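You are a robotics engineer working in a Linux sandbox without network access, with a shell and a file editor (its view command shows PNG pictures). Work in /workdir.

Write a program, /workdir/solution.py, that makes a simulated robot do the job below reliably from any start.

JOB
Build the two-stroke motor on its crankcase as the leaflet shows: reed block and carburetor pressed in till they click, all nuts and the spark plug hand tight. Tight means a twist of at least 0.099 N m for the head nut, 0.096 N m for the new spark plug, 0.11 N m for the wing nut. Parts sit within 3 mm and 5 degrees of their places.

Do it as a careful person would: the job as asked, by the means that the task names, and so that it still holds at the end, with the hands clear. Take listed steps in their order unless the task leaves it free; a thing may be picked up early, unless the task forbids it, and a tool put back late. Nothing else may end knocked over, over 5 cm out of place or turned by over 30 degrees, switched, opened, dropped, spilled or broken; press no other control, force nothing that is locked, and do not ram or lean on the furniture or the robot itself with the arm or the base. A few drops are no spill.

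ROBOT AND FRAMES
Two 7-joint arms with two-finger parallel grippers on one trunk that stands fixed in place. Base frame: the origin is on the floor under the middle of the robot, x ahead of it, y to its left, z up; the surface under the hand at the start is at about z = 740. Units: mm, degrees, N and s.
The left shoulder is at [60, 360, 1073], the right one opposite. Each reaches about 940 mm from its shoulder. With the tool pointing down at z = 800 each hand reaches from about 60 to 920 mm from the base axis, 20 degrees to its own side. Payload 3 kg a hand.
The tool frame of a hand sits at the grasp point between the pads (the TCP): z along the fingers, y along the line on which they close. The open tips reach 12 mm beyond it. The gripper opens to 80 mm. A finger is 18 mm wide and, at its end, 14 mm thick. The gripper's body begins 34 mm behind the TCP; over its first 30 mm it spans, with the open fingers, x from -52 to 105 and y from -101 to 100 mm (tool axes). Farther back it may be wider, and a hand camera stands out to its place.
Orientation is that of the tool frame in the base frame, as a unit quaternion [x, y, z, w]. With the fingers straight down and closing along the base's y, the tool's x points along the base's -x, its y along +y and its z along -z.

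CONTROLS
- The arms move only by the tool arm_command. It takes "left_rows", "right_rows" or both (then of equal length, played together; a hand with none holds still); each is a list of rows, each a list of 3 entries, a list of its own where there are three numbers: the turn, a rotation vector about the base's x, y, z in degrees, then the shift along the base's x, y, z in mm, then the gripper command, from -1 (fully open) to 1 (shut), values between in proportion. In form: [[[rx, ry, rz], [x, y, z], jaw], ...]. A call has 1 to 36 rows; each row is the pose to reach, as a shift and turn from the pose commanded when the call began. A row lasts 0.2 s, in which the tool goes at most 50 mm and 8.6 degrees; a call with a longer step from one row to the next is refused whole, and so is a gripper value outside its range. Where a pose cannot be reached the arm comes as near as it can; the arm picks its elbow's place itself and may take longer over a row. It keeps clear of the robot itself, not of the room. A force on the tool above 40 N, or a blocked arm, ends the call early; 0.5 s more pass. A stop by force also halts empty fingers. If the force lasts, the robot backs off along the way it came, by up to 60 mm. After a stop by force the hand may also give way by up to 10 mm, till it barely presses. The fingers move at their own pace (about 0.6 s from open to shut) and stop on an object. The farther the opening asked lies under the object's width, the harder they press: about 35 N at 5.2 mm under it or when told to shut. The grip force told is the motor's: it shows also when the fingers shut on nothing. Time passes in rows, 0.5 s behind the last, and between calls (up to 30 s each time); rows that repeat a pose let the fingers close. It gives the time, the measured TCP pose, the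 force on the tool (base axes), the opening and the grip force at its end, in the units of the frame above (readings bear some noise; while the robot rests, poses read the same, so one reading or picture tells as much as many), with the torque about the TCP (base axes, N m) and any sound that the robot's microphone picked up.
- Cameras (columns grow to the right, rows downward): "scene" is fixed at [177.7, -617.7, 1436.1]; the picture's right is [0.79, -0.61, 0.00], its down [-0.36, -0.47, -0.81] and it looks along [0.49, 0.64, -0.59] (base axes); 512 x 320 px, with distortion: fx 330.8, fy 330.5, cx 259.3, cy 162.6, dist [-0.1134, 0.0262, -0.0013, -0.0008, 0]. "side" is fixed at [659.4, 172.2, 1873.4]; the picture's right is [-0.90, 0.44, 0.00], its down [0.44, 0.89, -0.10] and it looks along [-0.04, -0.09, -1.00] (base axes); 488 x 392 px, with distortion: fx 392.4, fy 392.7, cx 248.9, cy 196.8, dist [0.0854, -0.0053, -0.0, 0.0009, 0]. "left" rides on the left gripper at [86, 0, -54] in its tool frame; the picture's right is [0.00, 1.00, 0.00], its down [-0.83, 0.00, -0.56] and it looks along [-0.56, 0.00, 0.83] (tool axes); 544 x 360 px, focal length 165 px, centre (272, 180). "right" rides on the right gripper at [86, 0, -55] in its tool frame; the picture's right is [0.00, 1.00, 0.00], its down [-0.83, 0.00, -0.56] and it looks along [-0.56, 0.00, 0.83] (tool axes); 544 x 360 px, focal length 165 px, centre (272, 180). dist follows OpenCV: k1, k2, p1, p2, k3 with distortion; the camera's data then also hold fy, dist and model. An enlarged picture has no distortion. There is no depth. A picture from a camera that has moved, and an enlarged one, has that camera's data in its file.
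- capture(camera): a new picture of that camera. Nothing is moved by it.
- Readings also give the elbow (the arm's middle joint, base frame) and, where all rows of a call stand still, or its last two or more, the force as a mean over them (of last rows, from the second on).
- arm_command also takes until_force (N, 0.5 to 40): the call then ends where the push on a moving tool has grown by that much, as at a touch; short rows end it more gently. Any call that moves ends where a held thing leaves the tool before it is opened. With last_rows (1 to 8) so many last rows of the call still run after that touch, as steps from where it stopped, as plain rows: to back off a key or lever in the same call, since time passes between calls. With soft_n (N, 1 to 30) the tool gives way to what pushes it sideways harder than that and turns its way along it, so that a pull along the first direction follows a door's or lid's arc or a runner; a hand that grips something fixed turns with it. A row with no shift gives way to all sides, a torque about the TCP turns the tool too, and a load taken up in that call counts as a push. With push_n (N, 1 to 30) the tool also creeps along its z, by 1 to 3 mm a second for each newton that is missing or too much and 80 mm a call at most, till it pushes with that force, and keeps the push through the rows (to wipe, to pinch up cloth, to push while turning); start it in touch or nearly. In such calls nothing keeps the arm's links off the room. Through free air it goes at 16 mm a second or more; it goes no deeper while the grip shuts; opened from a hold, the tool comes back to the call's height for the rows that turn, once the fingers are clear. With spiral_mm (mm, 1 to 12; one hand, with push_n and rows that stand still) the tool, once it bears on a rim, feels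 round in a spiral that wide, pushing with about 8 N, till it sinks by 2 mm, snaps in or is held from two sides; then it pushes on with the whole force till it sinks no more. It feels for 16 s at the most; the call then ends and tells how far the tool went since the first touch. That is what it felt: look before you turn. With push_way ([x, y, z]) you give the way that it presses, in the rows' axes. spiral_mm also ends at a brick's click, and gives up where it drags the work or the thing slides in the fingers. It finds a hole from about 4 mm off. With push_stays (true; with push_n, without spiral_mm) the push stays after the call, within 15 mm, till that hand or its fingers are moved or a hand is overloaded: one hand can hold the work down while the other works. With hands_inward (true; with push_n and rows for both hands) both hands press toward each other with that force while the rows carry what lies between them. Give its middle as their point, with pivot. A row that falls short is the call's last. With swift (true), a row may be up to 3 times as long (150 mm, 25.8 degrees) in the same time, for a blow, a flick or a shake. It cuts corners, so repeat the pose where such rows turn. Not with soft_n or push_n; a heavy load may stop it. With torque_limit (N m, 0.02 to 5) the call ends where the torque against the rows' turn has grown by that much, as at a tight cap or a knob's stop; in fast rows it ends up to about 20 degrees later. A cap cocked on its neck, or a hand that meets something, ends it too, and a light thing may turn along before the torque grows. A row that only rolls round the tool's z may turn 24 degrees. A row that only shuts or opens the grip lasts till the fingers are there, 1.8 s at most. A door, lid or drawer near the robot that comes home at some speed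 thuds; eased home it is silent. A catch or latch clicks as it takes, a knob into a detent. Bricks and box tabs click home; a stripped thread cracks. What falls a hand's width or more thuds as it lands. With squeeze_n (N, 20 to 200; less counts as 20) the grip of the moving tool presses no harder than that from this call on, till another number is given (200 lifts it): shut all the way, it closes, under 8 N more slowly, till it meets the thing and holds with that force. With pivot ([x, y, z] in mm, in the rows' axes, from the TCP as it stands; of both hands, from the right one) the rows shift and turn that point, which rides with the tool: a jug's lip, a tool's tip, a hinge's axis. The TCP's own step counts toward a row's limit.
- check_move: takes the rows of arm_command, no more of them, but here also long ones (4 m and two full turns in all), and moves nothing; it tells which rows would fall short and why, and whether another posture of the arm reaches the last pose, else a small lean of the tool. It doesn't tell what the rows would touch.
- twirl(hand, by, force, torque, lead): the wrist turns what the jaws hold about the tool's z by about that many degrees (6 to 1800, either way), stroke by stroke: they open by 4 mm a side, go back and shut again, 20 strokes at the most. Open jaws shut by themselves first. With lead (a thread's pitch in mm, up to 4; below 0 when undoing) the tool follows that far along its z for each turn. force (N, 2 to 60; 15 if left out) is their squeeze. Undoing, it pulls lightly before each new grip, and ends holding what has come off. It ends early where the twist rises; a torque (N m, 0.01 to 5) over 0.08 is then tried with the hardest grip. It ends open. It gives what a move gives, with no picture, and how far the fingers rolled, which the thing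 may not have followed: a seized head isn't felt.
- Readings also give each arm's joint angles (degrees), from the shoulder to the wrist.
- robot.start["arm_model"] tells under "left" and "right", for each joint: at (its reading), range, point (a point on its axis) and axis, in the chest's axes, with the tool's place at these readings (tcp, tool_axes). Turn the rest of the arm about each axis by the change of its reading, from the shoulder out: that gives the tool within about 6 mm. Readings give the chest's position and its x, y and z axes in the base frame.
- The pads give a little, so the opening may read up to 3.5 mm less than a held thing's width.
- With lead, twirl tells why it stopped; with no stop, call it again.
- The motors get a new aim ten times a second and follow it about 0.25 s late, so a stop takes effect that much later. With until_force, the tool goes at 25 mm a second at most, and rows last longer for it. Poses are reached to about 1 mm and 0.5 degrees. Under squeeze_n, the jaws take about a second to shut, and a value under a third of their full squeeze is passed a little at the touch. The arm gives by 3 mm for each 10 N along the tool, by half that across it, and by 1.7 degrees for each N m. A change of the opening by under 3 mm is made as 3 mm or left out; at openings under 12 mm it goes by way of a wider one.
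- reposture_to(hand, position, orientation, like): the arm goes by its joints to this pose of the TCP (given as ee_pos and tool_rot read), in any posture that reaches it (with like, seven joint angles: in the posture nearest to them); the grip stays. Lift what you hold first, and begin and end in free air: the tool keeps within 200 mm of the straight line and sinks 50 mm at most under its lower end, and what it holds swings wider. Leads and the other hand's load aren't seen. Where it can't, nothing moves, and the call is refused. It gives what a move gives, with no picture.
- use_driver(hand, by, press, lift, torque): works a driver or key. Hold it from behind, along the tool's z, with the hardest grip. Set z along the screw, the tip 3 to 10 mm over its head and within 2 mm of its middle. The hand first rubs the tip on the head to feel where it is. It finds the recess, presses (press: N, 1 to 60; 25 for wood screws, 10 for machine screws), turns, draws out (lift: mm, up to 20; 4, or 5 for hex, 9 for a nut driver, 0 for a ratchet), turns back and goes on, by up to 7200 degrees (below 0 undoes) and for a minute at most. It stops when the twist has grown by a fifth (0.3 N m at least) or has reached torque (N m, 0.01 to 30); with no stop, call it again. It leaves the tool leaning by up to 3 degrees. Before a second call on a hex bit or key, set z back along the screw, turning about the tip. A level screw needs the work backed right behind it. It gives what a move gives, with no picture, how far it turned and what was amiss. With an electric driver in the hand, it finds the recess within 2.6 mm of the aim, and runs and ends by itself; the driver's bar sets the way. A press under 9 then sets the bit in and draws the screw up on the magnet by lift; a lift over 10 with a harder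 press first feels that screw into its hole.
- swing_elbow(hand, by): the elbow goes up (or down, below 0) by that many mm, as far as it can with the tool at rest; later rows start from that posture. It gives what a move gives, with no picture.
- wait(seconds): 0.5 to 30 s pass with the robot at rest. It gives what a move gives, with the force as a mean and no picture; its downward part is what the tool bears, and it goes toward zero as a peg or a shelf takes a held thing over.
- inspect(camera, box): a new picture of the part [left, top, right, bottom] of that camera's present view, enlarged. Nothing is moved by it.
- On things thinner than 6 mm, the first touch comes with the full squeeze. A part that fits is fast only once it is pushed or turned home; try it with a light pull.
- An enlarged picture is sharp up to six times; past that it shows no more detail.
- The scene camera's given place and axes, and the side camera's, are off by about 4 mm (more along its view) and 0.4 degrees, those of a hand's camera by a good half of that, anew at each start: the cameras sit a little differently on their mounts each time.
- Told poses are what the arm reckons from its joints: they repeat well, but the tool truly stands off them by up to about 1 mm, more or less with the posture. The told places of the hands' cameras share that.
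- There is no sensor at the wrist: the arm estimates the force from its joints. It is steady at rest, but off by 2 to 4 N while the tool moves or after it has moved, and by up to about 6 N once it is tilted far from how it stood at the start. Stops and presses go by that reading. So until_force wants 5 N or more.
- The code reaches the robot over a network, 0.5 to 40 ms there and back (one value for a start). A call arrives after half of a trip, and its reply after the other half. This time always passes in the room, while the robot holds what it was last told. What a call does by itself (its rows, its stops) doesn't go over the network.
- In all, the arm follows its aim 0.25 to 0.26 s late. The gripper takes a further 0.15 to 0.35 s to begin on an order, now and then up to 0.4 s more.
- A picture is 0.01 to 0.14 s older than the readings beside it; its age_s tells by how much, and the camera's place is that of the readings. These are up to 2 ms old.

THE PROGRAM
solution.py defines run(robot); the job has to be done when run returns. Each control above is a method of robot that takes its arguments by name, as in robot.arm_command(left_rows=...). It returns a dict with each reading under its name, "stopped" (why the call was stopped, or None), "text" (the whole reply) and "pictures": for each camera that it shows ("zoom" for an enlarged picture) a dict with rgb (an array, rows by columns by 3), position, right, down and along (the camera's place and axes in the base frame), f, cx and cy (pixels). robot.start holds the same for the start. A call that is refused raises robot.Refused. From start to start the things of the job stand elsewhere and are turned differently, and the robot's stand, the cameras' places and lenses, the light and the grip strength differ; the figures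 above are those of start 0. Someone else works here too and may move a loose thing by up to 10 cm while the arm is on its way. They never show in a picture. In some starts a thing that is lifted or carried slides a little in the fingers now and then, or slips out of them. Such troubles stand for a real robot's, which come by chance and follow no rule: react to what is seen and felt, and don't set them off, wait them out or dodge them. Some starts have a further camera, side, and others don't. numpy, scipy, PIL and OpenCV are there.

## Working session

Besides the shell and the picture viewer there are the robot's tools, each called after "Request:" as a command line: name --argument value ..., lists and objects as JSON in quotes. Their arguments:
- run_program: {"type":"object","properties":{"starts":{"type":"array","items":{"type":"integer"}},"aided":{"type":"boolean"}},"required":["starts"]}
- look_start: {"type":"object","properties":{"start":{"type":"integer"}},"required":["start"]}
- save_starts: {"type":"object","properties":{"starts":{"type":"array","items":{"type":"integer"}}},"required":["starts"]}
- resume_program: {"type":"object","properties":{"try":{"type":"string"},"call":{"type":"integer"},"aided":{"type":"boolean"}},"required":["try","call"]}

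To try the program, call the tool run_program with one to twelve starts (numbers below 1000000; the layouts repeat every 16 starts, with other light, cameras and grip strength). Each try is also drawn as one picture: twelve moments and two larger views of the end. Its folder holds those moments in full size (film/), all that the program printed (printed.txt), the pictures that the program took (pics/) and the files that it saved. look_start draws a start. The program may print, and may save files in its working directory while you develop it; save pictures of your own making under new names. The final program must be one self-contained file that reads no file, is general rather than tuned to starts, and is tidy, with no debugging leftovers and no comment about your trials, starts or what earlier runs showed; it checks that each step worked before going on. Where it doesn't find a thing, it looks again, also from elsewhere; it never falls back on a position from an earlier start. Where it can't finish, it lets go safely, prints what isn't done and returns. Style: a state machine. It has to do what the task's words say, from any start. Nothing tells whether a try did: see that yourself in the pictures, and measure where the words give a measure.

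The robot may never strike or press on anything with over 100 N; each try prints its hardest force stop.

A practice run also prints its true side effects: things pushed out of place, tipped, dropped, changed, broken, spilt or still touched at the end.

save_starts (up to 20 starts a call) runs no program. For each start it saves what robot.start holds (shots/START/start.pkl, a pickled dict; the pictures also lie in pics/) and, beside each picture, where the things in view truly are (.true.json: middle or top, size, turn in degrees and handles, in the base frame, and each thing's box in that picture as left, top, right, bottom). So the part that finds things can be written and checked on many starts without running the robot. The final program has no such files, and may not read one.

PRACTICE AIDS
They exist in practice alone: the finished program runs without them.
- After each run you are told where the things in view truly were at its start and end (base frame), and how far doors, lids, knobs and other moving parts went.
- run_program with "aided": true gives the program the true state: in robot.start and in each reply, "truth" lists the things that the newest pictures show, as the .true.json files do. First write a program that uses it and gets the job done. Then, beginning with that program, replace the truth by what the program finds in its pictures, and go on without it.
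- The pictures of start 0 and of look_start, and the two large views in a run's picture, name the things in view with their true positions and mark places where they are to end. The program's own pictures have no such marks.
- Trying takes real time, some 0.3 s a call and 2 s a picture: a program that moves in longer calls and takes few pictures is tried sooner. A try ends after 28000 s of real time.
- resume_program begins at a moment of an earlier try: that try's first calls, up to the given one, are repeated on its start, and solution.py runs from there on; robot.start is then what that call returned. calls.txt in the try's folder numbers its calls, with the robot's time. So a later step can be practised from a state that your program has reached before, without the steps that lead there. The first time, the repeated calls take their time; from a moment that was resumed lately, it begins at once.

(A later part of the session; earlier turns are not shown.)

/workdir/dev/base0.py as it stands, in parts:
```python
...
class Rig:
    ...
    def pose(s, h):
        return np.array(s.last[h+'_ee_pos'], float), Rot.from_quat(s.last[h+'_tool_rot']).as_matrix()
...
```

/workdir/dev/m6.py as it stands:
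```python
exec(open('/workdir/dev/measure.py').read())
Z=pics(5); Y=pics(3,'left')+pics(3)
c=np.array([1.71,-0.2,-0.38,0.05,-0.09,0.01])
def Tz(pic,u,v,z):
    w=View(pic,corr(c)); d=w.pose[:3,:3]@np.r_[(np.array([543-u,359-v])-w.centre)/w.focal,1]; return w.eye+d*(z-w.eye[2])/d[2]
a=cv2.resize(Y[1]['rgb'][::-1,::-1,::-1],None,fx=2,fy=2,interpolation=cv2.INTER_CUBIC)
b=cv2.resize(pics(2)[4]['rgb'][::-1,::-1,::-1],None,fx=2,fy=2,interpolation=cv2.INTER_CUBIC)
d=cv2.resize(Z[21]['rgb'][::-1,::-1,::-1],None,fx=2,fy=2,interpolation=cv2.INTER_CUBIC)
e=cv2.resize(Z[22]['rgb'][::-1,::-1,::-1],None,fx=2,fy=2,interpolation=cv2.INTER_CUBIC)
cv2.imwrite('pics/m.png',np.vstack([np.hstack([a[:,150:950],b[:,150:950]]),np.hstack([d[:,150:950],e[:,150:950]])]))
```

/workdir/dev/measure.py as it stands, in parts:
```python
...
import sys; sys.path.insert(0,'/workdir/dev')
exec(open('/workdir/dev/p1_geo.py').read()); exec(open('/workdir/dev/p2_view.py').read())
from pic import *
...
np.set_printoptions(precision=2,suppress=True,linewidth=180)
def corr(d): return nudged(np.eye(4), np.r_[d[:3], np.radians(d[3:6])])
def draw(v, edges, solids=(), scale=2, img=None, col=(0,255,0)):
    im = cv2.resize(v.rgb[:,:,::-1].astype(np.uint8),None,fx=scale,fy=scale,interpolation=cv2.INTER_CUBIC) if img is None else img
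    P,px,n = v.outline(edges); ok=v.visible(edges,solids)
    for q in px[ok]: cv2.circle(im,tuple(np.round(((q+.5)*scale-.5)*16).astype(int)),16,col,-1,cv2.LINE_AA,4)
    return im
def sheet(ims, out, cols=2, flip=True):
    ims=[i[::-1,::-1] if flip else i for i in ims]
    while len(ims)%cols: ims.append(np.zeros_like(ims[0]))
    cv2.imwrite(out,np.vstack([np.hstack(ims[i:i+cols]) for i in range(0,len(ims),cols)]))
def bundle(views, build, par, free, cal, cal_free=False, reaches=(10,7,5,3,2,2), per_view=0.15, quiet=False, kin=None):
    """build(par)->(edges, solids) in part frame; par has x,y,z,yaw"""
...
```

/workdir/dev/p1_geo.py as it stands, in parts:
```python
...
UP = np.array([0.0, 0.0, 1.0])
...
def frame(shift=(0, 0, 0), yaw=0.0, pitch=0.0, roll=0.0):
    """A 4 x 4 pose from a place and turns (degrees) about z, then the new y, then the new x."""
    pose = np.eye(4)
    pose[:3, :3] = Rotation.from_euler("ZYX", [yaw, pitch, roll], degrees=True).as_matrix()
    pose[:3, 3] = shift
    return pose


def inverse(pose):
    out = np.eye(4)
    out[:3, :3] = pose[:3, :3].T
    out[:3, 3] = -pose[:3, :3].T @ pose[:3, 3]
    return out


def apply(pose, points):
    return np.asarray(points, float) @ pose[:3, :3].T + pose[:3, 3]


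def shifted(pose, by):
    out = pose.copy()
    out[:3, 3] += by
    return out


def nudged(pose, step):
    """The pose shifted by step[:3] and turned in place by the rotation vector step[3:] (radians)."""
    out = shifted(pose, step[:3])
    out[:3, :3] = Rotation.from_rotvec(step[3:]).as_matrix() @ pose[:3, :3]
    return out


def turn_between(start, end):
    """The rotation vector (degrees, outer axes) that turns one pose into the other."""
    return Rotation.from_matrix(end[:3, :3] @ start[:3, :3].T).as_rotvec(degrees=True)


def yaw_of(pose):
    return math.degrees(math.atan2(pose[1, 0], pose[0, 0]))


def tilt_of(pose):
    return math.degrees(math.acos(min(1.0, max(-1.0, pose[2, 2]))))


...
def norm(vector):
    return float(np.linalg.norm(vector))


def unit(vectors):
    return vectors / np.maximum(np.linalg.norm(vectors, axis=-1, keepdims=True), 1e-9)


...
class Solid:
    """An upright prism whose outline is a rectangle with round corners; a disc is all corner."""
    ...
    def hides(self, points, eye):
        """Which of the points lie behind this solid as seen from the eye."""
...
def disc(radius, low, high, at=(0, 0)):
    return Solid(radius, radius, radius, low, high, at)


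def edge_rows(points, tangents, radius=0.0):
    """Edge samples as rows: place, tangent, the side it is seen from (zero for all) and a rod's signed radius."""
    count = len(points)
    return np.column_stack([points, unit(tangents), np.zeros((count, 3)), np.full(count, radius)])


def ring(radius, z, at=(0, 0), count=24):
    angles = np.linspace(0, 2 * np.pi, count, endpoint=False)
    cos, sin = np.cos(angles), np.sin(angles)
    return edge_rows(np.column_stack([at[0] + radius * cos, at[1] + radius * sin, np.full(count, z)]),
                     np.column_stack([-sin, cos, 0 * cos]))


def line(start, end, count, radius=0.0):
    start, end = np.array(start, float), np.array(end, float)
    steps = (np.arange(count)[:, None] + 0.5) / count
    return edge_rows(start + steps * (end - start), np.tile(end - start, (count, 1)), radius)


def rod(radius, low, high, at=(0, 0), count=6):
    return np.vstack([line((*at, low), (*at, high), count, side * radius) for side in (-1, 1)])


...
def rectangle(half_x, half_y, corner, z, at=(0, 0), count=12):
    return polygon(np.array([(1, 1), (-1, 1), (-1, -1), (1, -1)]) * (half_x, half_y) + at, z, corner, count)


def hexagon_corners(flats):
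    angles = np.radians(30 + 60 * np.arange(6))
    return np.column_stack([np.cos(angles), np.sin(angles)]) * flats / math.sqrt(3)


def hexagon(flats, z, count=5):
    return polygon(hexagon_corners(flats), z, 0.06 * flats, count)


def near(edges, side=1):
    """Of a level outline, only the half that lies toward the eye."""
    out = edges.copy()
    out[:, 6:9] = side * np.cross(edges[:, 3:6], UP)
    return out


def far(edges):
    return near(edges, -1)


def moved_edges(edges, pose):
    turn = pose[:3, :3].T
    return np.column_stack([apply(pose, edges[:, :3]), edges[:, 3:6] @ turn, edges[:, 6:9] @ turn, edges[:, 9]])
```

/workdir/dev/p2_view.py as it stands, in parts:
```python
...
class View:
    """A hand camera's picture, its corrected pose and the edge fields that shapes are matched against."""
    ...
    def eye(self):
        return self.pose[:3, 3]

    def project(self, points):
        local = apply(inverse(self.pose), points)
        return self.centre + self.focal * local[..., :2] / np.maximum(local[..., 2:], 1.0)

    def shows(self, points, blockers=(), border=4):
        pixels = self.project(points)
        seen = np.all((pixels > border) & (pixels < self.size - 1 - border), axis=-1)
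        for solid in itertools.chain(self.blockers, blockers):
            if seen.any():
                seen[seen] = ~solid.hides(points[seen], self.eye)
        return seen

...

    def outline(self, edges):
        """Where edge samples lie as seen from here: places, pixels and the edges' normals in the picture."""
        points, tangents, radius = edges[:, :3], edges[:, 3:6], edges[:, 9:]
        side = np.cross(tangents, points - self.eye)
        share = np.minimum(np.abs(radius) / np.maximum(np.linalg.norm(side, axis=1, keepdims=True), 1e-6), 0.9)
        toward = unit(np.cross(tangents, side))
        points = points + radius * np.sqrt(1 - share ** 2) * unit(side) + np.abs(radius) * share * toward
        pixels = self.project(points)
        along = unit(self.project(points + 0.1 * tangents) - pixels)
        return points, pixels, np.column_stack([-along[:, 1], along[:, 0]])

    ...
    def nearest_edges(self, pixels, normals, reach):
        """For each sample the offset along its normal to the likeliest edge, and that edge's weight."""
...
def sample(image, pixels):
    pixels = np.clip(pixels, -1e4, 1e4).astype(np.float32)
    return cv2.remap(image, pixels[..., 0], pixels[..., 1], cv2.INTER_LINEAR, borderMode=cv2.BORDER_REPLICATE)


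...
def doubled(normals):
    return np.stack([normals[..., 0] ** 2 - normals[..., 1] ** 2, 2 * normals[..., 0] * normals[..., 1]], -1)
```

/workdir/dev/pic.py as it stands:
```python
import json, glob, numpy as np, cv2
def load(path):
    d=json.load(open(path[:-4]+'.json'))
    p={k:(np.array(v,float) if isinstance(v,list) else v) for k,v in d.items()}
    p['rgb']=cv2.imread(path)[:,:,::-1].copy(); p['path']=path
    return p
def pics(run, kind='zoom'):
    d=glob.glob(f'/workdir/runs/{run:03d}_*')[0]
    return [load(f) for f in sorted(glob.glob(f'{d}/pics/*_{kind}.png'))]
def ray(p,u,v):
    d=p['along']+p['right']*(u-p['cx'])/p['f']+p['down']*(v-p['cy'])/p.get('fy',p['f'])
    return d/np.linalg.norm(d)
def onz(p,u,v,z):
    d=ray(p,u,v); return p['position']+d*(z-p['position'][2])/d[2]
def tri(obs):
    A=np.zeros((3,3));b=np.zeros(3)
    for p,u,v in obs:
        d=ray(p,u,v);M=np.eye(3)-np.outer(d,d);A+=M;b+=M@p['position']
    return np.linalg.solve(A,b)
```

View /workdir/pics/m.png

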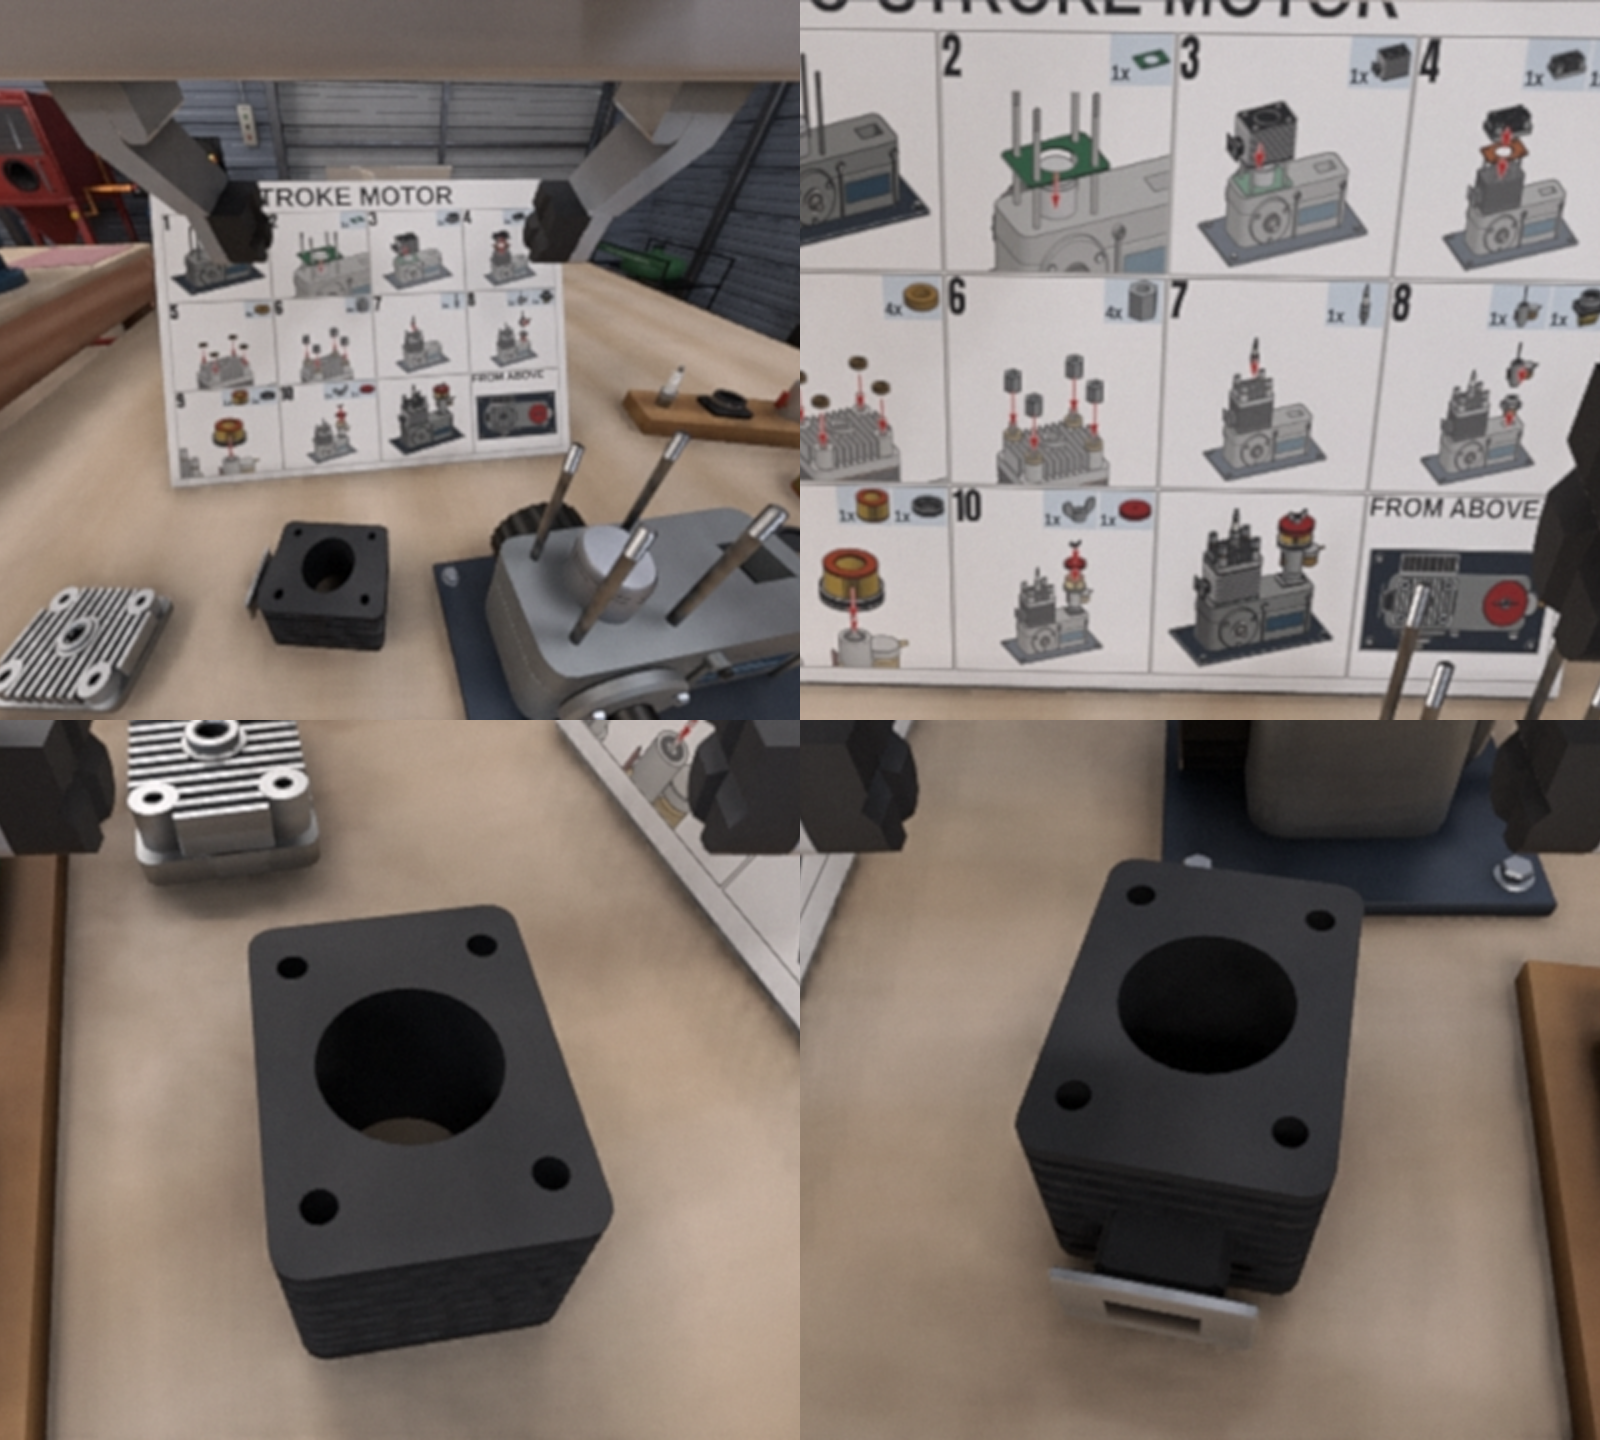

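```bash
cd /workdir; cat > dev/m7.py <<'EOF'
exec(open('/workdir/dev/m6.py').read().split("a=cv2")[0])
P=Y[1]
bl=Tz(P,161,243.5,741); br=Tz(P,360,225.5,741); print(bl,br,norm(bl-br))
ex=unit(br-bl); w=View(P,corr(c))
def onplane(u,v,p0,n):
    d=w.pose[:3,:3]@np.r_[(np.array([543-u,359-v])-w.centre)/w.focal,1]; return w.eye+d*((p0-w.eye)@n)/(d@n)
tl=onplane(150,90,bl,ex); tr=onplane(356.5,90,br,ex); print(tl,tr)
m=(bl+br)/2; up=(tl+tr)/2-m; print(norm(up), np.degrees(np.arccos(up[2]/norm(up))))
def leaf(p):
    u=np.array([0,np.sin(np.radians(p['lean'])),np.cos(np.radians(p['lean']))]); X=np.array([1.,0,0])
    e=[line(-p['w']*X+h*u,p['w']*X+h*u,20) for h in(0,p['H'])]+[line(s*p['w']*X,s*p['w']*X+p['H']*u,16) for s in(-1,1)]
    e+=[line(-p['g']*X+h*u,p['g']*X+h*u,20) for h in np.linspace(p['g0'],p['g1'],4)]+[line(s*X+p['g0']*u,s*X+p['g1']*u,16) for s in np.linspace(-p['g'],p['g'],5)]
    return np.vstack(e),[]
vs=[View(q,np.eye(4)) for q in [Y[1],pics(2)[4],pics(4)[0],Z[24],Z[26]]]
par=dict(x=m[0],y=m[1],z=741,yaw=np.degrees(np.arctan2(ex[1],ex[0])),w=norm(bl-br)/2,H=norm(up),lean=np.degrees(np.arccos(up[2]/norm(up))),g=norm(bl-br)/2-7,g0=7,g1=norm(up)-27)
p,_,E,S=bundle(vs,leaf,par,list(par),c,reaches=(8,6,5,3,2,2)); ims=[draw(v,E,S,1.3) for v in vs[:2]]
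def cyl(p):
    e=[rectangle(39,29,7,52),ring(18,52),near(rectangle(p['bx'],p['by'],7,0))]+[line((p['e'],-p['w'],z),(p['e'],p['w'],z),10) for z in(p['z0'],p['z1'])]+[line((p['e'],s*p['w'],p['z0']),(p['e'],s*p['w'],p['z1']),8) for s in(-1,1)]
    return np.vstack(e),[Solid(39,29,6,0,52)]
vs=[View(Z[i],np.eye(4)) for i in (19,20,22)]; par=dict(x=782.7,y=233.25,z=740.1,yaw=-101.1,e=-55,w=21,z0=12,z1=36,bx=39,by=29)
p,_,E,S=bundle(vs,cyl,par,list(par),c,reaches=(8,6,5,3,2,2)); ims+=[draw(v,E,S,1.3) for v in vs[1:3]]
sheet(ims,'pics/m.png')
EOF
python3 dev/m7.py
```

```text
[908.49 396.65 741.  ] [896.09 -31.3  741.  ] 428.13506060617675
[1062.04  392.2  1008.31] [1037.37  -35.4  1006.26]
304.3923760567821 28.97843761329718
{'x': 898.03, 'y': 184.98, 'z': 745.09, 'yaw': -91.66, 'w': 210.33, 'H': 302.23, 'lean': 29.61, 'g': 210.23, 'g0': 0.08, 'g1': 276.49}
 cal [ 1.71 -0.2  -0.38  0.05 -0.09  0.01]  med res [0.54 0.5  0.34 0.4  0.71] offs [0.05 0.03 0.01 0.03 0.05]
{'x': 782.8, 'y': 233.31, 'z': 740.09, 'yaw': -101.16, 'e': -52.35, 'w': 19.76, 'z0': 23.92, 'z1': 31.97, 'bx': 42.02, 'by': 28.58}
 cal [ 1.71 -0.2  -0.38  0.05 -0.09  0.01]  med res [0.24 0.29 0.49] offs [0.13 0.08 0.17]
```

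View /workdir/pics/m.png

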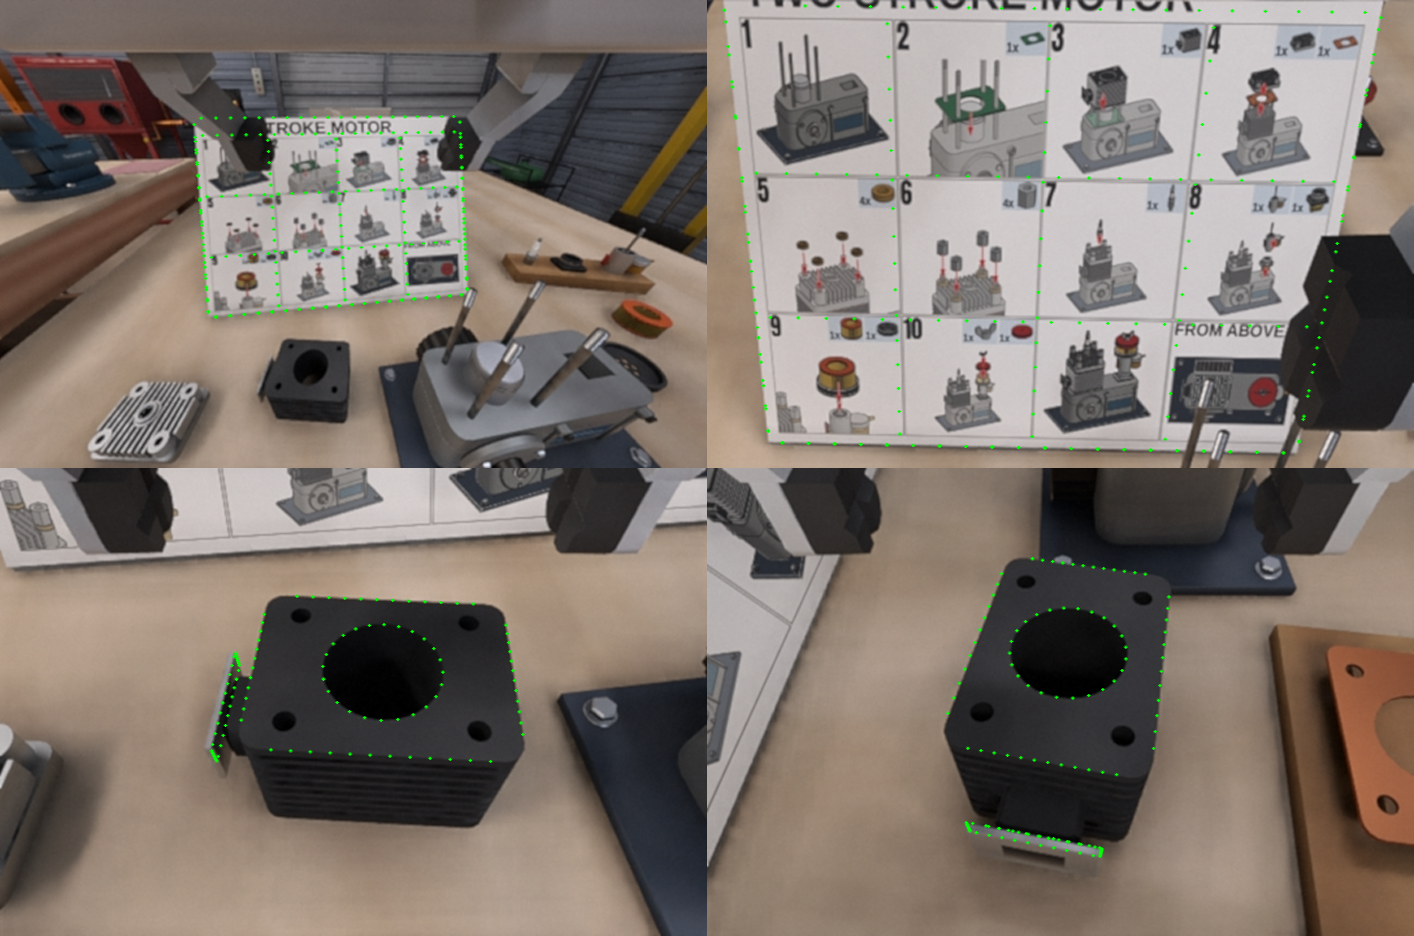

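```bash
cd /workdir; python3 - <<'EOF'
s=open('dev/p2_view.py').read()
a=s.index("    def shows(self"); b=s.index("    def outline(self")
s=s[:a]+'''    def frames(self, points, border=4):
        pixels = self.project(points)
        return np.all((pixels > border) & (pixels < self.size - 1 - border), axis=-1)

    def unhidden(self, points, solids=()):
        seen = np.ones(len(points), bool)
        for solid in itertools.chain(solids, self.blockers):
            if seen.any():
                seen[seen] = ~solid.hides(points[seen], self.eye)
        return seen

    def facing(self, edges):
        return edges[np.sum(edges[:, 6:9] * (self.eye - edges[:, :3]), axis=1) >= 0]

    def seen(self, shape, pose, framed=True):
        """The shape's edge samples that this view can show, and their share of those that face it."""
        edges = self.facing(moved_edges(shape.edges, pose))
        points = self.outline(edges)[0]
        keep = self.frames(points) if framed else np.ones(len(points), bool)
        keep[keep] = self.unhidden(points[keep], shape.placed(pose))
        return edges[keep], keep.mean()

'''+s[b:]
s+='''

# ---------------------------------------------------------------- matching shapes to pictures

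def match(view, shape, pose, shifts, blur):
    """How well the picture bears out the shape's edges at the pose moved by each of the shifts (up to 1)."""
    edges, share = view.seen(shape, pose, framed=False)
    scores = np.zeros(len(shifts))
    if len(edges) < 8:
        return scores
    points, _, normals = view.outline(edges)
    local = apply(inverse(view.pose), points).astype(np.float32)
    moves = (shifts @ view.pose[:3, :3]).astype(np.float32)
    wanted, field = doubled(normals).astype(np.float32), view.field(blur)

    def total(chosen, samples):
        x, y, z = (moves[chosen, None, axis] + local[None, samples, axis] for axis in range(3))
        scale = np.float32(view.focal) / np.maximum(z, 1)
        found = cv2.remap(field, x * scale + np.float32(view.centre[0]), y * scale + np.float32(view.centre[1]),
                          cv2.INTER_LINEAR)
        return found.reshape(len(found), -1) @ wanted[samples].ravel()

    chosen = np.arange(len(shifts))
    if len(shifts) > 400:
        chosen = np.argsort(-total(chosen, slice(0, None, max(1, len(edges) // 22))))[:200]
    scores[chosen] = total(chosen, slice(None)) / len(edges)
    return scores * min(1.0, share / shape.usual_share)


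def blur_for(view, place, step):
    pixels = step * view.focal / max(apply(inverse(view.pose), place)[2], 30.0)
    return min((1.2, 1.7, 2.4, 3.4, 4.8, 6.8), key=lambda blur: abs(math.log(blur / (0.7 * pixels))))


def grid(half, step, axes=(0, 1)):
    marks = np.arange(-int(half / step), int(half / step) + 1) * step
    shifts = np.zeros((len(marks) ** 2, 3))
    shifts[:, axes[0]], shifts[:, axes[1]] = (values.ravel() for values in np.meshgrid(marks, marks))
    return shifts


def turned(pose, yaw):
    return nudged(pose, np.array([0, 0, 0, 0, 0, math.radians(yaw)]))


def yaw_steps(shape, step, span=360.0):
    count = math.ceil(min(span, shape.period) / math.degrees(1.3 * step / shape.radius))
    return (np.arange(count) - count // 2) * min(span, shape.period) / count if shape.period else [0.0]


def peaks(view, shape, pose, half, step, span=360.0, count=1):
    """The best matching poses within a square about the pose, as (score, pose)."""
    shifts, yaws = grid(half, step), yaw_steps(shape, step, span)
    blur = blur_for(view, pose[:3, 3], step)
    scores = np.array([match(view, shape, turned(pose, yaw), shifts, blur) for yaw in yaws])
    best, found = scores.max(0), []
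    for _ in range(count):
        index = int(np.argmax(best))
        found.append((best[index], shifted(turned(pose, yaws[np.argmax(scores[:, index])]), shifts[index])))
        best = np.where(np.linalg.norm(shifts - shifts[index], axis=1) < max(0.5 * shape.radius, 6), -1, best)
    return found


def edge_equations(view, shape, pose, reach):
    """Linear equations that tie small changes of the shape's pose and of the camera's to the edges found."""
    edges, _ = view.seen(shape, pose)
    if len(edges) < 6:
        return np.zeros((0, 12)), np.zeros(0), np.zeros(0)
    points, pixels, normals = view.outline(edges)
    offsets, weights = view.nearest_edges(pixels, normals, reach)
    local = apply(inverse(view.pose), points)
    by_local = np.column_stack([normals, -np.sum(normals * local[:, :2], axis=1) / local[:, 2]])
    by_local *= view.focal / local[:, 2:]
    by_outer = by_local @ view.pose[:3, :3].T
    rows = np.hstack([by_outer, np.cross(points - pose[:3, 3], by_outer), -by_local, -np.cross(local, by_local)])
    return rows, offsets, weights


def solve_robustly(rows, offsets, weights, stiffness, slack, scale):
    """Least squares that plays stray edges down, with springs that pull the unknowns toward `slack`."""
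    step = np.zeros(len(slack))
    for _ in range(6):
        trust = weights / (1 + ((offsets - rows @ step) / scale) ** 2)
        weighted = rows.T * trust
        step = np.linalg.solve(weighted @ rows + np.diag(stiffness), weighted @ offsets + stiffness * slack)
    return step


def springs(spread):
    return 1 / np.r_[spread[:3], np.radians(spread[3:])] ** 2


def pose_error(pose, goal):
    return np.r_[goal[:3, 3] - pose[:3, 3], np.radians(turn_between(pose, goal))]


def fit(views, shape, pose, spread, reaches=(5, 4, 3, 2, 1.5), expected=None):
    """The pose at which the shape's edges lie on the pictures'; spread tells how far each of the six
    coordinates (mm, degrees) may stray from the expected pose."""
    expected = pose if expected is None else expected
    for reach in reaches:
        rows, offsets, weights = map(np.concatenate, zip(*(edge_equations(view, shape, pose, reach) for view in views)))
        step = solve_robustly(rows[:, :6], offsets, weights, springs(spread), pose_error(pose, expected), max(reach / 2.5, 0.6))
        pose = nudged(pose, step)
    return pose


def clarity(view, shape, pose):
    """How well one view bears out a fitted pose, up to 1; None where it shows too little of the shape."""
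    edges, share = view.seen(shape, pose)
    if share < 0.6 * shape.usual_share or len(edges) < 12:
        return None
    _, pixels, normals = view.outline(edges)
    return float(np.mean(np.sum(sample(view.field(1.2), pixels[None])[0] * doubled(normals), axis=1)))


def calibrate(views, shape, pose):
    """The camera's offset on its mount and the shape's pose that make views from all round agree."""
    correction, strays = np.eye(4), np.zeros((len(views), 3))
    stiffness = np.r_[springs(np.array([50, 50, 50, 0.05, 0.05, 20])), 4 * springs(np.array([2.5] * 3 + [0.25] * 3)),
                      np.full(strays.size, 4 / 0.15 ** 2)]
    for reach in (10, 8, 6, 4, 3, 2, 1.5, 1.5):
        blocks = []
        for index, view in enumerate(views):
            rows, offsets, weights = edge_equations(view, shape, pose, reach)
            own = np.zeros((len(rows), strays.size))
            own[:, 3 * index:3 * index + 3] = -rows[:, :3]
            blocks.append((np.hstack([rows, own]), offsets, weights))
        slack = np.r_[np.zeros(3), np.cross(pose[:3, 2], UP), pose_error(correction, np.eye(4)), -strays.ravel()]
        step = solve_robustly(*map(np.concatenate, zip(*blocks)), stiffness, slack, max(reach / 2.5, 0.6))
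        pose, correction = nudged(pose, step[:6]), correction @ nudged(np.eye(4), step[6:12])
        strays += step[12:].reshape(-1, 3)
        for view, stray in zip(views, strays):
            view.pose = shifted(view.told @ correction, stray)
    return correction, pose
'''
open('dev/p2_view.py','w').write(s)
s=open('dev/measure.py').read()
s=s.replace("def corr(d)","""def _vis(v,E,S=()):
    f=np.sum(E[:,6:9]*(v.eye-E[:,:3]),axis=1)>=0; P=v.outline(E)[0]
    return f&v.frames(P)&v.unhidden(P,S)
View.visible=_vis
def corr(d)""")
open('dev/measure.py','w').write(s)
EOF
cat > dev/p3_shapes.py <<'EOF'


# ---------------------------------------------------------------- the things on the bench

class Shape:
    """A thing's edges and solids about its own origin, which lies on its axis in the face it sits on."""

    def __init__(self, edges, solids, period, step, usual_share=0.7):
        self.edges, self.solids = np.vstack(edges), solids
        self.period, self.step, self.usual_share = period, step, usual_share
        self.radius = float(np.linalg.norm(self.edges[:, :2], axis=1).max())

    def placed(self, pose):
        return [solid.placed(pose) for solid in self.solids]


STUDS = [(x, y) for x in (-27.0, 27.0) for y in (-20.0, 20.0)]
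STUD_TOP = 92.0
DECK_HEIGHT = 80.0
PORT = (102.0, 0.0)
RACK_HEIGHT = 26.0


def through_hole(radius, height, at=(0, 0), count=14):
    return np.vstack([near(ring(radius, height, at, count)), far(ring(radius, 0, at, count))])


def wing_edges():
    angles = np.radians(np.linspace(-10, 170, 12))
    across, up = 10.7 + 5.0 * np.cos(angles), 12.9 + 5.2 * np.sin(angles)
    return np.vstack([edge_rows(np.column_stack([side * across, np.full(12, face), up]),
                                np.column_stack([-side * np.sin(angles), np.zeros(12), np.cos(angles)]))
                      for side in (-1, 1) for face in (-1.1, 1.1)])


def upright_corners(flats, low, high, count=4):
    return np.vstack([line((*corner, low), (*corner, high), count) for corner in hexagon_corners(flats)])


def leaflet_shape():
    lean = frame((0, 0, 4), roll=-30)
    corners = apply(lean, [(-210, 0, 0), (210, 0, 0), (210, 0, 300), (-210, 0, 300)])
    return Shape([line(a, b, count) for a, b, count in zip(corners, np.roll(corners, -1, 0), (40, 20, 10, 20))],
                 [Solid(211, 4, 0, -3, 300, (0, 4), lean)], 360, 5.0, 0.5)


CRANKCASE = Shape(
    [rectangle(88, 33, 14, 0, (42, 0), 16), rectangle(14.3, 11.3, 1, 0, PORT, 7), rectangle(115, 62, 3, -76, (40, 0), 16),
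     far(ring(15.5, 33.3)), *(rod(2.68, 4, 76, stud, 9) for stud in STUDS), *(rod(2.95, 80, 90, stud, 4) for stud in STUDS)],
    [Solid(88, 33, 13, -76, 0, (42, 0)), Solid(115, 62, 0, -80, -76, (40, 0)), disc(17.7, 0, 31),
     Solid(32, 12, 0, -70, -8, (0, 45)), Solid(32, 15, 0, -70, -8, (0, -48)),
     *(disc(2.65, 0, STUD_TOP, stud) for stud in STUDS)], 360, 4.0, 0.6)
LEAFLET = leaflet_shape()
GASKET = Shape(
    [far(rectangle(39, 29, 7, 1.5)), near(rectangle(39, 29, 7, 0)), through_hole(18.1, 1.5, count=36),
     *(through_hole(3.33, 1.5, stud, 12) for stud in STUDS)],
    [Solid(39, 29, 6, 0.7, 0.8)], 180, 2.5)
CYLINDER = Shape(
    [rectangle(39, 29, 7, 52), ring(18, 52, count=30), *(ring(3.1, 52, stud, 10) for stud in STUDS),
     near(rectangle(39, 28.7, 7, 0, count=8)), line((-52, -20, 32), (-52, 20, 32), 8), line((-55, -20, 32), (-55, 20, 32), 8)],
    [Solid(39, 29, 6, 0, 52), Solid(8, 20, 0, 8, 32, (-47, 0))], 360, 2.5)
HEAD = Shape(
    [*(ring(3.15, 24, stud, 12) for stud in STUDS), *(far(ring(7.5, 24, stud, 18)) for stud in STUDS),
     ring(5.1, 27, count=16), far(ring(10.3, 26)), near(rectangle(39, 29, 7, 0, count=8))],
    [Solid(39, 29, 6, 0, 24), disc(10, 24, 27)], 180, 1.6)
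WASHER = Shape(
    [far(ring(7.15, 3.1)), near(ring(7.15, 0.3)), near(ring(3.6, 3.5, count=16)), far(ring(3.2, 3.0, count=16))],
    [disc(7.1, 0, 3.2)], 0, 1.1)
NUT = Shape(
    [hexagon(13, 12), ring(3.2, 12, count=18), near(hexagon(13, 0, 2)), upright_corners(13, 1, 11, 2)],
    [disc(6.9, 0, 12)], 60, 1.1)
PLUG = Shape(
    [hexagon(16, 21.6, 3), near(hexagon(16, 12.2, 3)), rod(7.75, 1, 11, count=4), near(ring(7.75, 0, count=18)),
     rod(5.45, 24, 34, count=5), rod(5.0, 37, 47, count=3), rod(3, 49, 54.5, count=4), far(ring(2.9, 55.5, count=10))],
    [disc(5, -10, 0), disc(7.7, 0, 12), disc(8.3, 12, 21.6), disc(5.3, 21.6, 47), disc(3, 47, 56)], 60, 1.5)
REED = Shape(
    [ring(15.4, 21, count=30), ring(10.3, 21), near(ring(15.5, 16.3)), near(ring(15.5, 11)),
     far(rectangle(21, 17.8, 5, 9, count=8)), near(rectangle(21, 17.8, 5, 0, count=8))],
    [Solid(14, 11, 0, -20, 0), Solid(21, 18, 4, 0, 9), disc(15.4, 9, 21)], 180, 1.8)
CARBURETOR = Shape(
    [rod(2.27, 46, 70, count=6), rod(2.4, 74, 83, count=3), ring(14, 42, count=28), ring(10, 42), ring(4.8, 42, count=12),
     rod(14, 2, 40), near(ring(14, 0)), ring(14.8, 29.7, (26, 0), 28), near(ring(14.8, 22.8, (26, 0))),
     near(ring(13.7, 6.9, (26, 0)))],
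    [disc(10, -10, 0), disc(14, 0, 42), disc(2.3, 42, 85), disc(14.8, 22.8, 29.7, (26, 0)), disc(13.7, 6, 23, (26, 0)),
     Solid(5, 2.5, 0, 23.5, 28.5, (45, 0)), Solid(3.5, 5, 0, 12, 35, (-17.5, 0))], 360, 2.0)
DISH = Shape(
    [far(ring(28, 10.7, count=48)), near(ring(27.9, 0, count=48)), near(ring(25, 10.7, count=24))],
    [disc(27.9, 0, 10.7)], 0, 2.0)
FILTER = Shape(
    [far(ring(23.5, 27.3, count=44)), ring(12.9, 27.3, count=28), near(ring(23.45, 0.3, count=44))],
    [disc(23.4, 0, 27.3)], 0, 2.0)
COVER = Shape(
    [far(ring(27.9, 8.8, count=48)), near(ring(27.9, 0, count=48)), near(ring(3.5, 9.7, count=14)), far(ring(2.9, 9.1, count=14))],
    [disc(27.9, 0, 9.2)], 0, 2.0)
WING_NUT = Shape(
    [far(ring(6.2, 8.8, count=20)), near(ring(6.2, 0, count=14)), near(ring(3.3, 9, count=14)),
     far(ring(2.7, 8.4, count=14)), wing_edges()],
    [disc(6.1, 0, 8.4), *(Solid(4.3, 1.1, 0, 6, 16.5, (side * 10.5, 0)) for side in (-1, 1))], 180, 1.1)
EOF
cat > dev/lib.py <<'EOF'
exec(open('/workdir/dev/measure.py').read()); exec(open('/workdir/dev/p3_shapes.py').read())
import pickle, time
def dshape(v,shape,pose,scale=1.0,img=None,col=(0,255,0)): return draw(v,moved_edges(shape.edges,pose),shape.placed(pose),scale,img,col)
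def desc(p): return f'({p[0,3]:.1f},{p[1,3]:.1f},{p[2,3]:.1f}) yaw {yaw_of(p):.1f} tilt {tilt_of(p):.1f}'
EOF
cat > dev/t1.py <<'EOF'
exec(open('/workdir/dev/lib.py').read())
ims=[]
for s in range(16):
    d=pickle.load(open(f'/workdir/shots/{s}/start.pkl','rb')); t=time.time()
    vs=[View(d['pictures'][h],np.eye(4)) for h in('left','right')]
    c=[]
    for v in vs:
        for x in (660,780):
            for y in range(-240,241,120):
                c+=[(sc,p,v) for sc,p in peaks(v,CRANKCASE,frame((x,y,820),-90),60,4,120)]
    c.sort(key=lambda q:-q[0])
    p=fit([c[0][2]],CRANKCASE,c[0][1],np.array([9,9,1,.01,.01,9]),(3,2,1.5))
    L=[(sc,q,v) for v in vs for x in(860,980) for y in (-60,60,180,300) for sc,q in peaks(v,LEAFLET,frame((x,p[1,3]+y,740),-90),60,5,50)]
    L.sort(key=lambda q:-q[0]); q=fit([L[0][2]],LEAFLET,L[0][1],np.array([9,9,1,.01,.01,9]),(3,2,1.5))
    print(s,desc(p),np.array([k[0] for k in c[:4]]),round(clarity(c[0][2],CRANKCASE,p),2),'|',desc(q),np.array([k[0] for k in L[:3]]),round(time.time()-t,1))
    if s<6: ims.append(dshape(vs[0],LEAFLET,q,1.2,dshape(vs[0],CRANKCASE,p,1.2)))
sheet(ims,'pics/m.png',3)
EOF
OMP_NUM_THREADS=1 python3 dev/t1.py
```

```text
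0 (736.9,81.6,820.0) yaw -90.5 tilt 0.0 [0.56 0.43 0.33 0.27] 0.57 | (900.9,187.1,740.1) yaw -92.0 tilt 0.0 [0.58 0.5  0.48] 2.6
1 (736.9,76.3,819.2) yaw -90.5 tilt 0.0 [0.49 0.47 0.32 0.25] 0.5 | (953.6,89.7,739.8) yaw -88.2 tilt 0.0 [0.47 0.4  0.28] 2.6
2 (736.3,80.7,820.7) yaw -90.0 tilt 0.0 [0.55 0.51 0.29 0.29] 0.57 | (926.0,165.4,740.0) yaw -83.1 tilt 0.0 [0.5  0.49 0.43] 2.6
3 (733.5,81.7,819.6) yaw -90.1 tilt 0.0 [0.41 0.39 0.26 0.25] 0.41 | (940.9,181.3,740.7) yaw -92.4 tilt 0.0 [0.58 0.39 0.39] 2.6
4 (731.9,81.6,819.4) yaw -90.4 tilt 0.0 [0.47 0.45 0.34 0.3 ] 0.48 | (940.3,192.7,740.5) yaw -86.8 tilt 0.0 [0.47 0.44 0.34] 2.6
5 (732.6,-122.0,820.2) yaw -90.2 tilt 0.0 [0.5  0.49 0.34 0.3 ] 0.53 | (943.7,-34.0,741.5) yaw -99.7 tilt 0.0 [0.53 0.35 0.31] 2.6
6 (732.9,77.4,819.8) yaw -90.5 tilt 0.0 [0.58 0.47 0.35 0.28] 0.58 | (925.5,202.8,739.3) yaw -90.1 tilt 0.0 [0.52 0.51 0.51] 2.7
7 (739.7,76.5,820.1) yaw -90.7 tilt 0.0 [0.53 0.44 0.31 0.26] 0.53 | (916.4,135.5,739.9) yaw -90.5 tilt 0.0 [0.63 0.6  0.37] 2.7
8 (732.5,80.2,820.9) yaw -89.8 tilt 0.0 [0.56 0.49 0.34 0.31] 0.56 | (931.7,191.4,740.4) yaw -100.1 tilt 0.0 [0.47 0.41 0.4 ] 2.7
9 (739.4,82.0,820.9) yaw -89.8 tilt 0.0 [0.55 0.48 0.29 0.27] 0.59 | (933.8,105.2,740.0) yaw -87.4 tilt 0.0 [0.35 0.31 0.28] 2.7
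10 (732.2,80.7,821.0) yaw -90.1 tilt 0.0 [0.51 0.48 0.3  0.27] 0.52 | (925.7,240.2,740.9) yaw -102.3 tilt 0.0 [0.61 0.55 0.53] 2.6
11 (734.3,83.5,819.3) yaw -90.1 tilt 0.0 [0.48 0.4  0.29 0.24] 0.53 | (934.3,86.0,740.3) yaw -84.4 tilt 0.0 [0.58 0.57 0.38] 2.7
12 (738.1,76.3,820.6) yaw -89.9 tilt 0.0 [0.48 0.46 0.26 0.25] 0.5 | (901.6,148.1,740.0) yaw -93.2 tilt 0.0 [0.58 0.43 0.43] 2.7
13 (741.5,76.7,821.5) yaw -89.9 tilt 0.0 [0.52 0.5  0.28 0.24] 0.57 | (912.9,160.8,740.5) yaw -87.8 tilt 0.0 [0.53 0.48 0.47] 2.8
14 (734.5,79.8,820.4) yaw -89.8 tilt 0.0 [0.52 0.44 0.36 0.33] 0.54 | (931.5,186.5,740.4) yaw -87.7 tilt 0.0 [0.57 0.45 0.44] 2.7
15 (737.4,78.9,820.7) yaw -89.5 tilt 0.0 [0.54 0.54 0.27 0.23] 0.58 | (923.0,109.4,741.0) yaw -90.5 tilt 0.0 [0.57 0.56 0.38] 2.6
```

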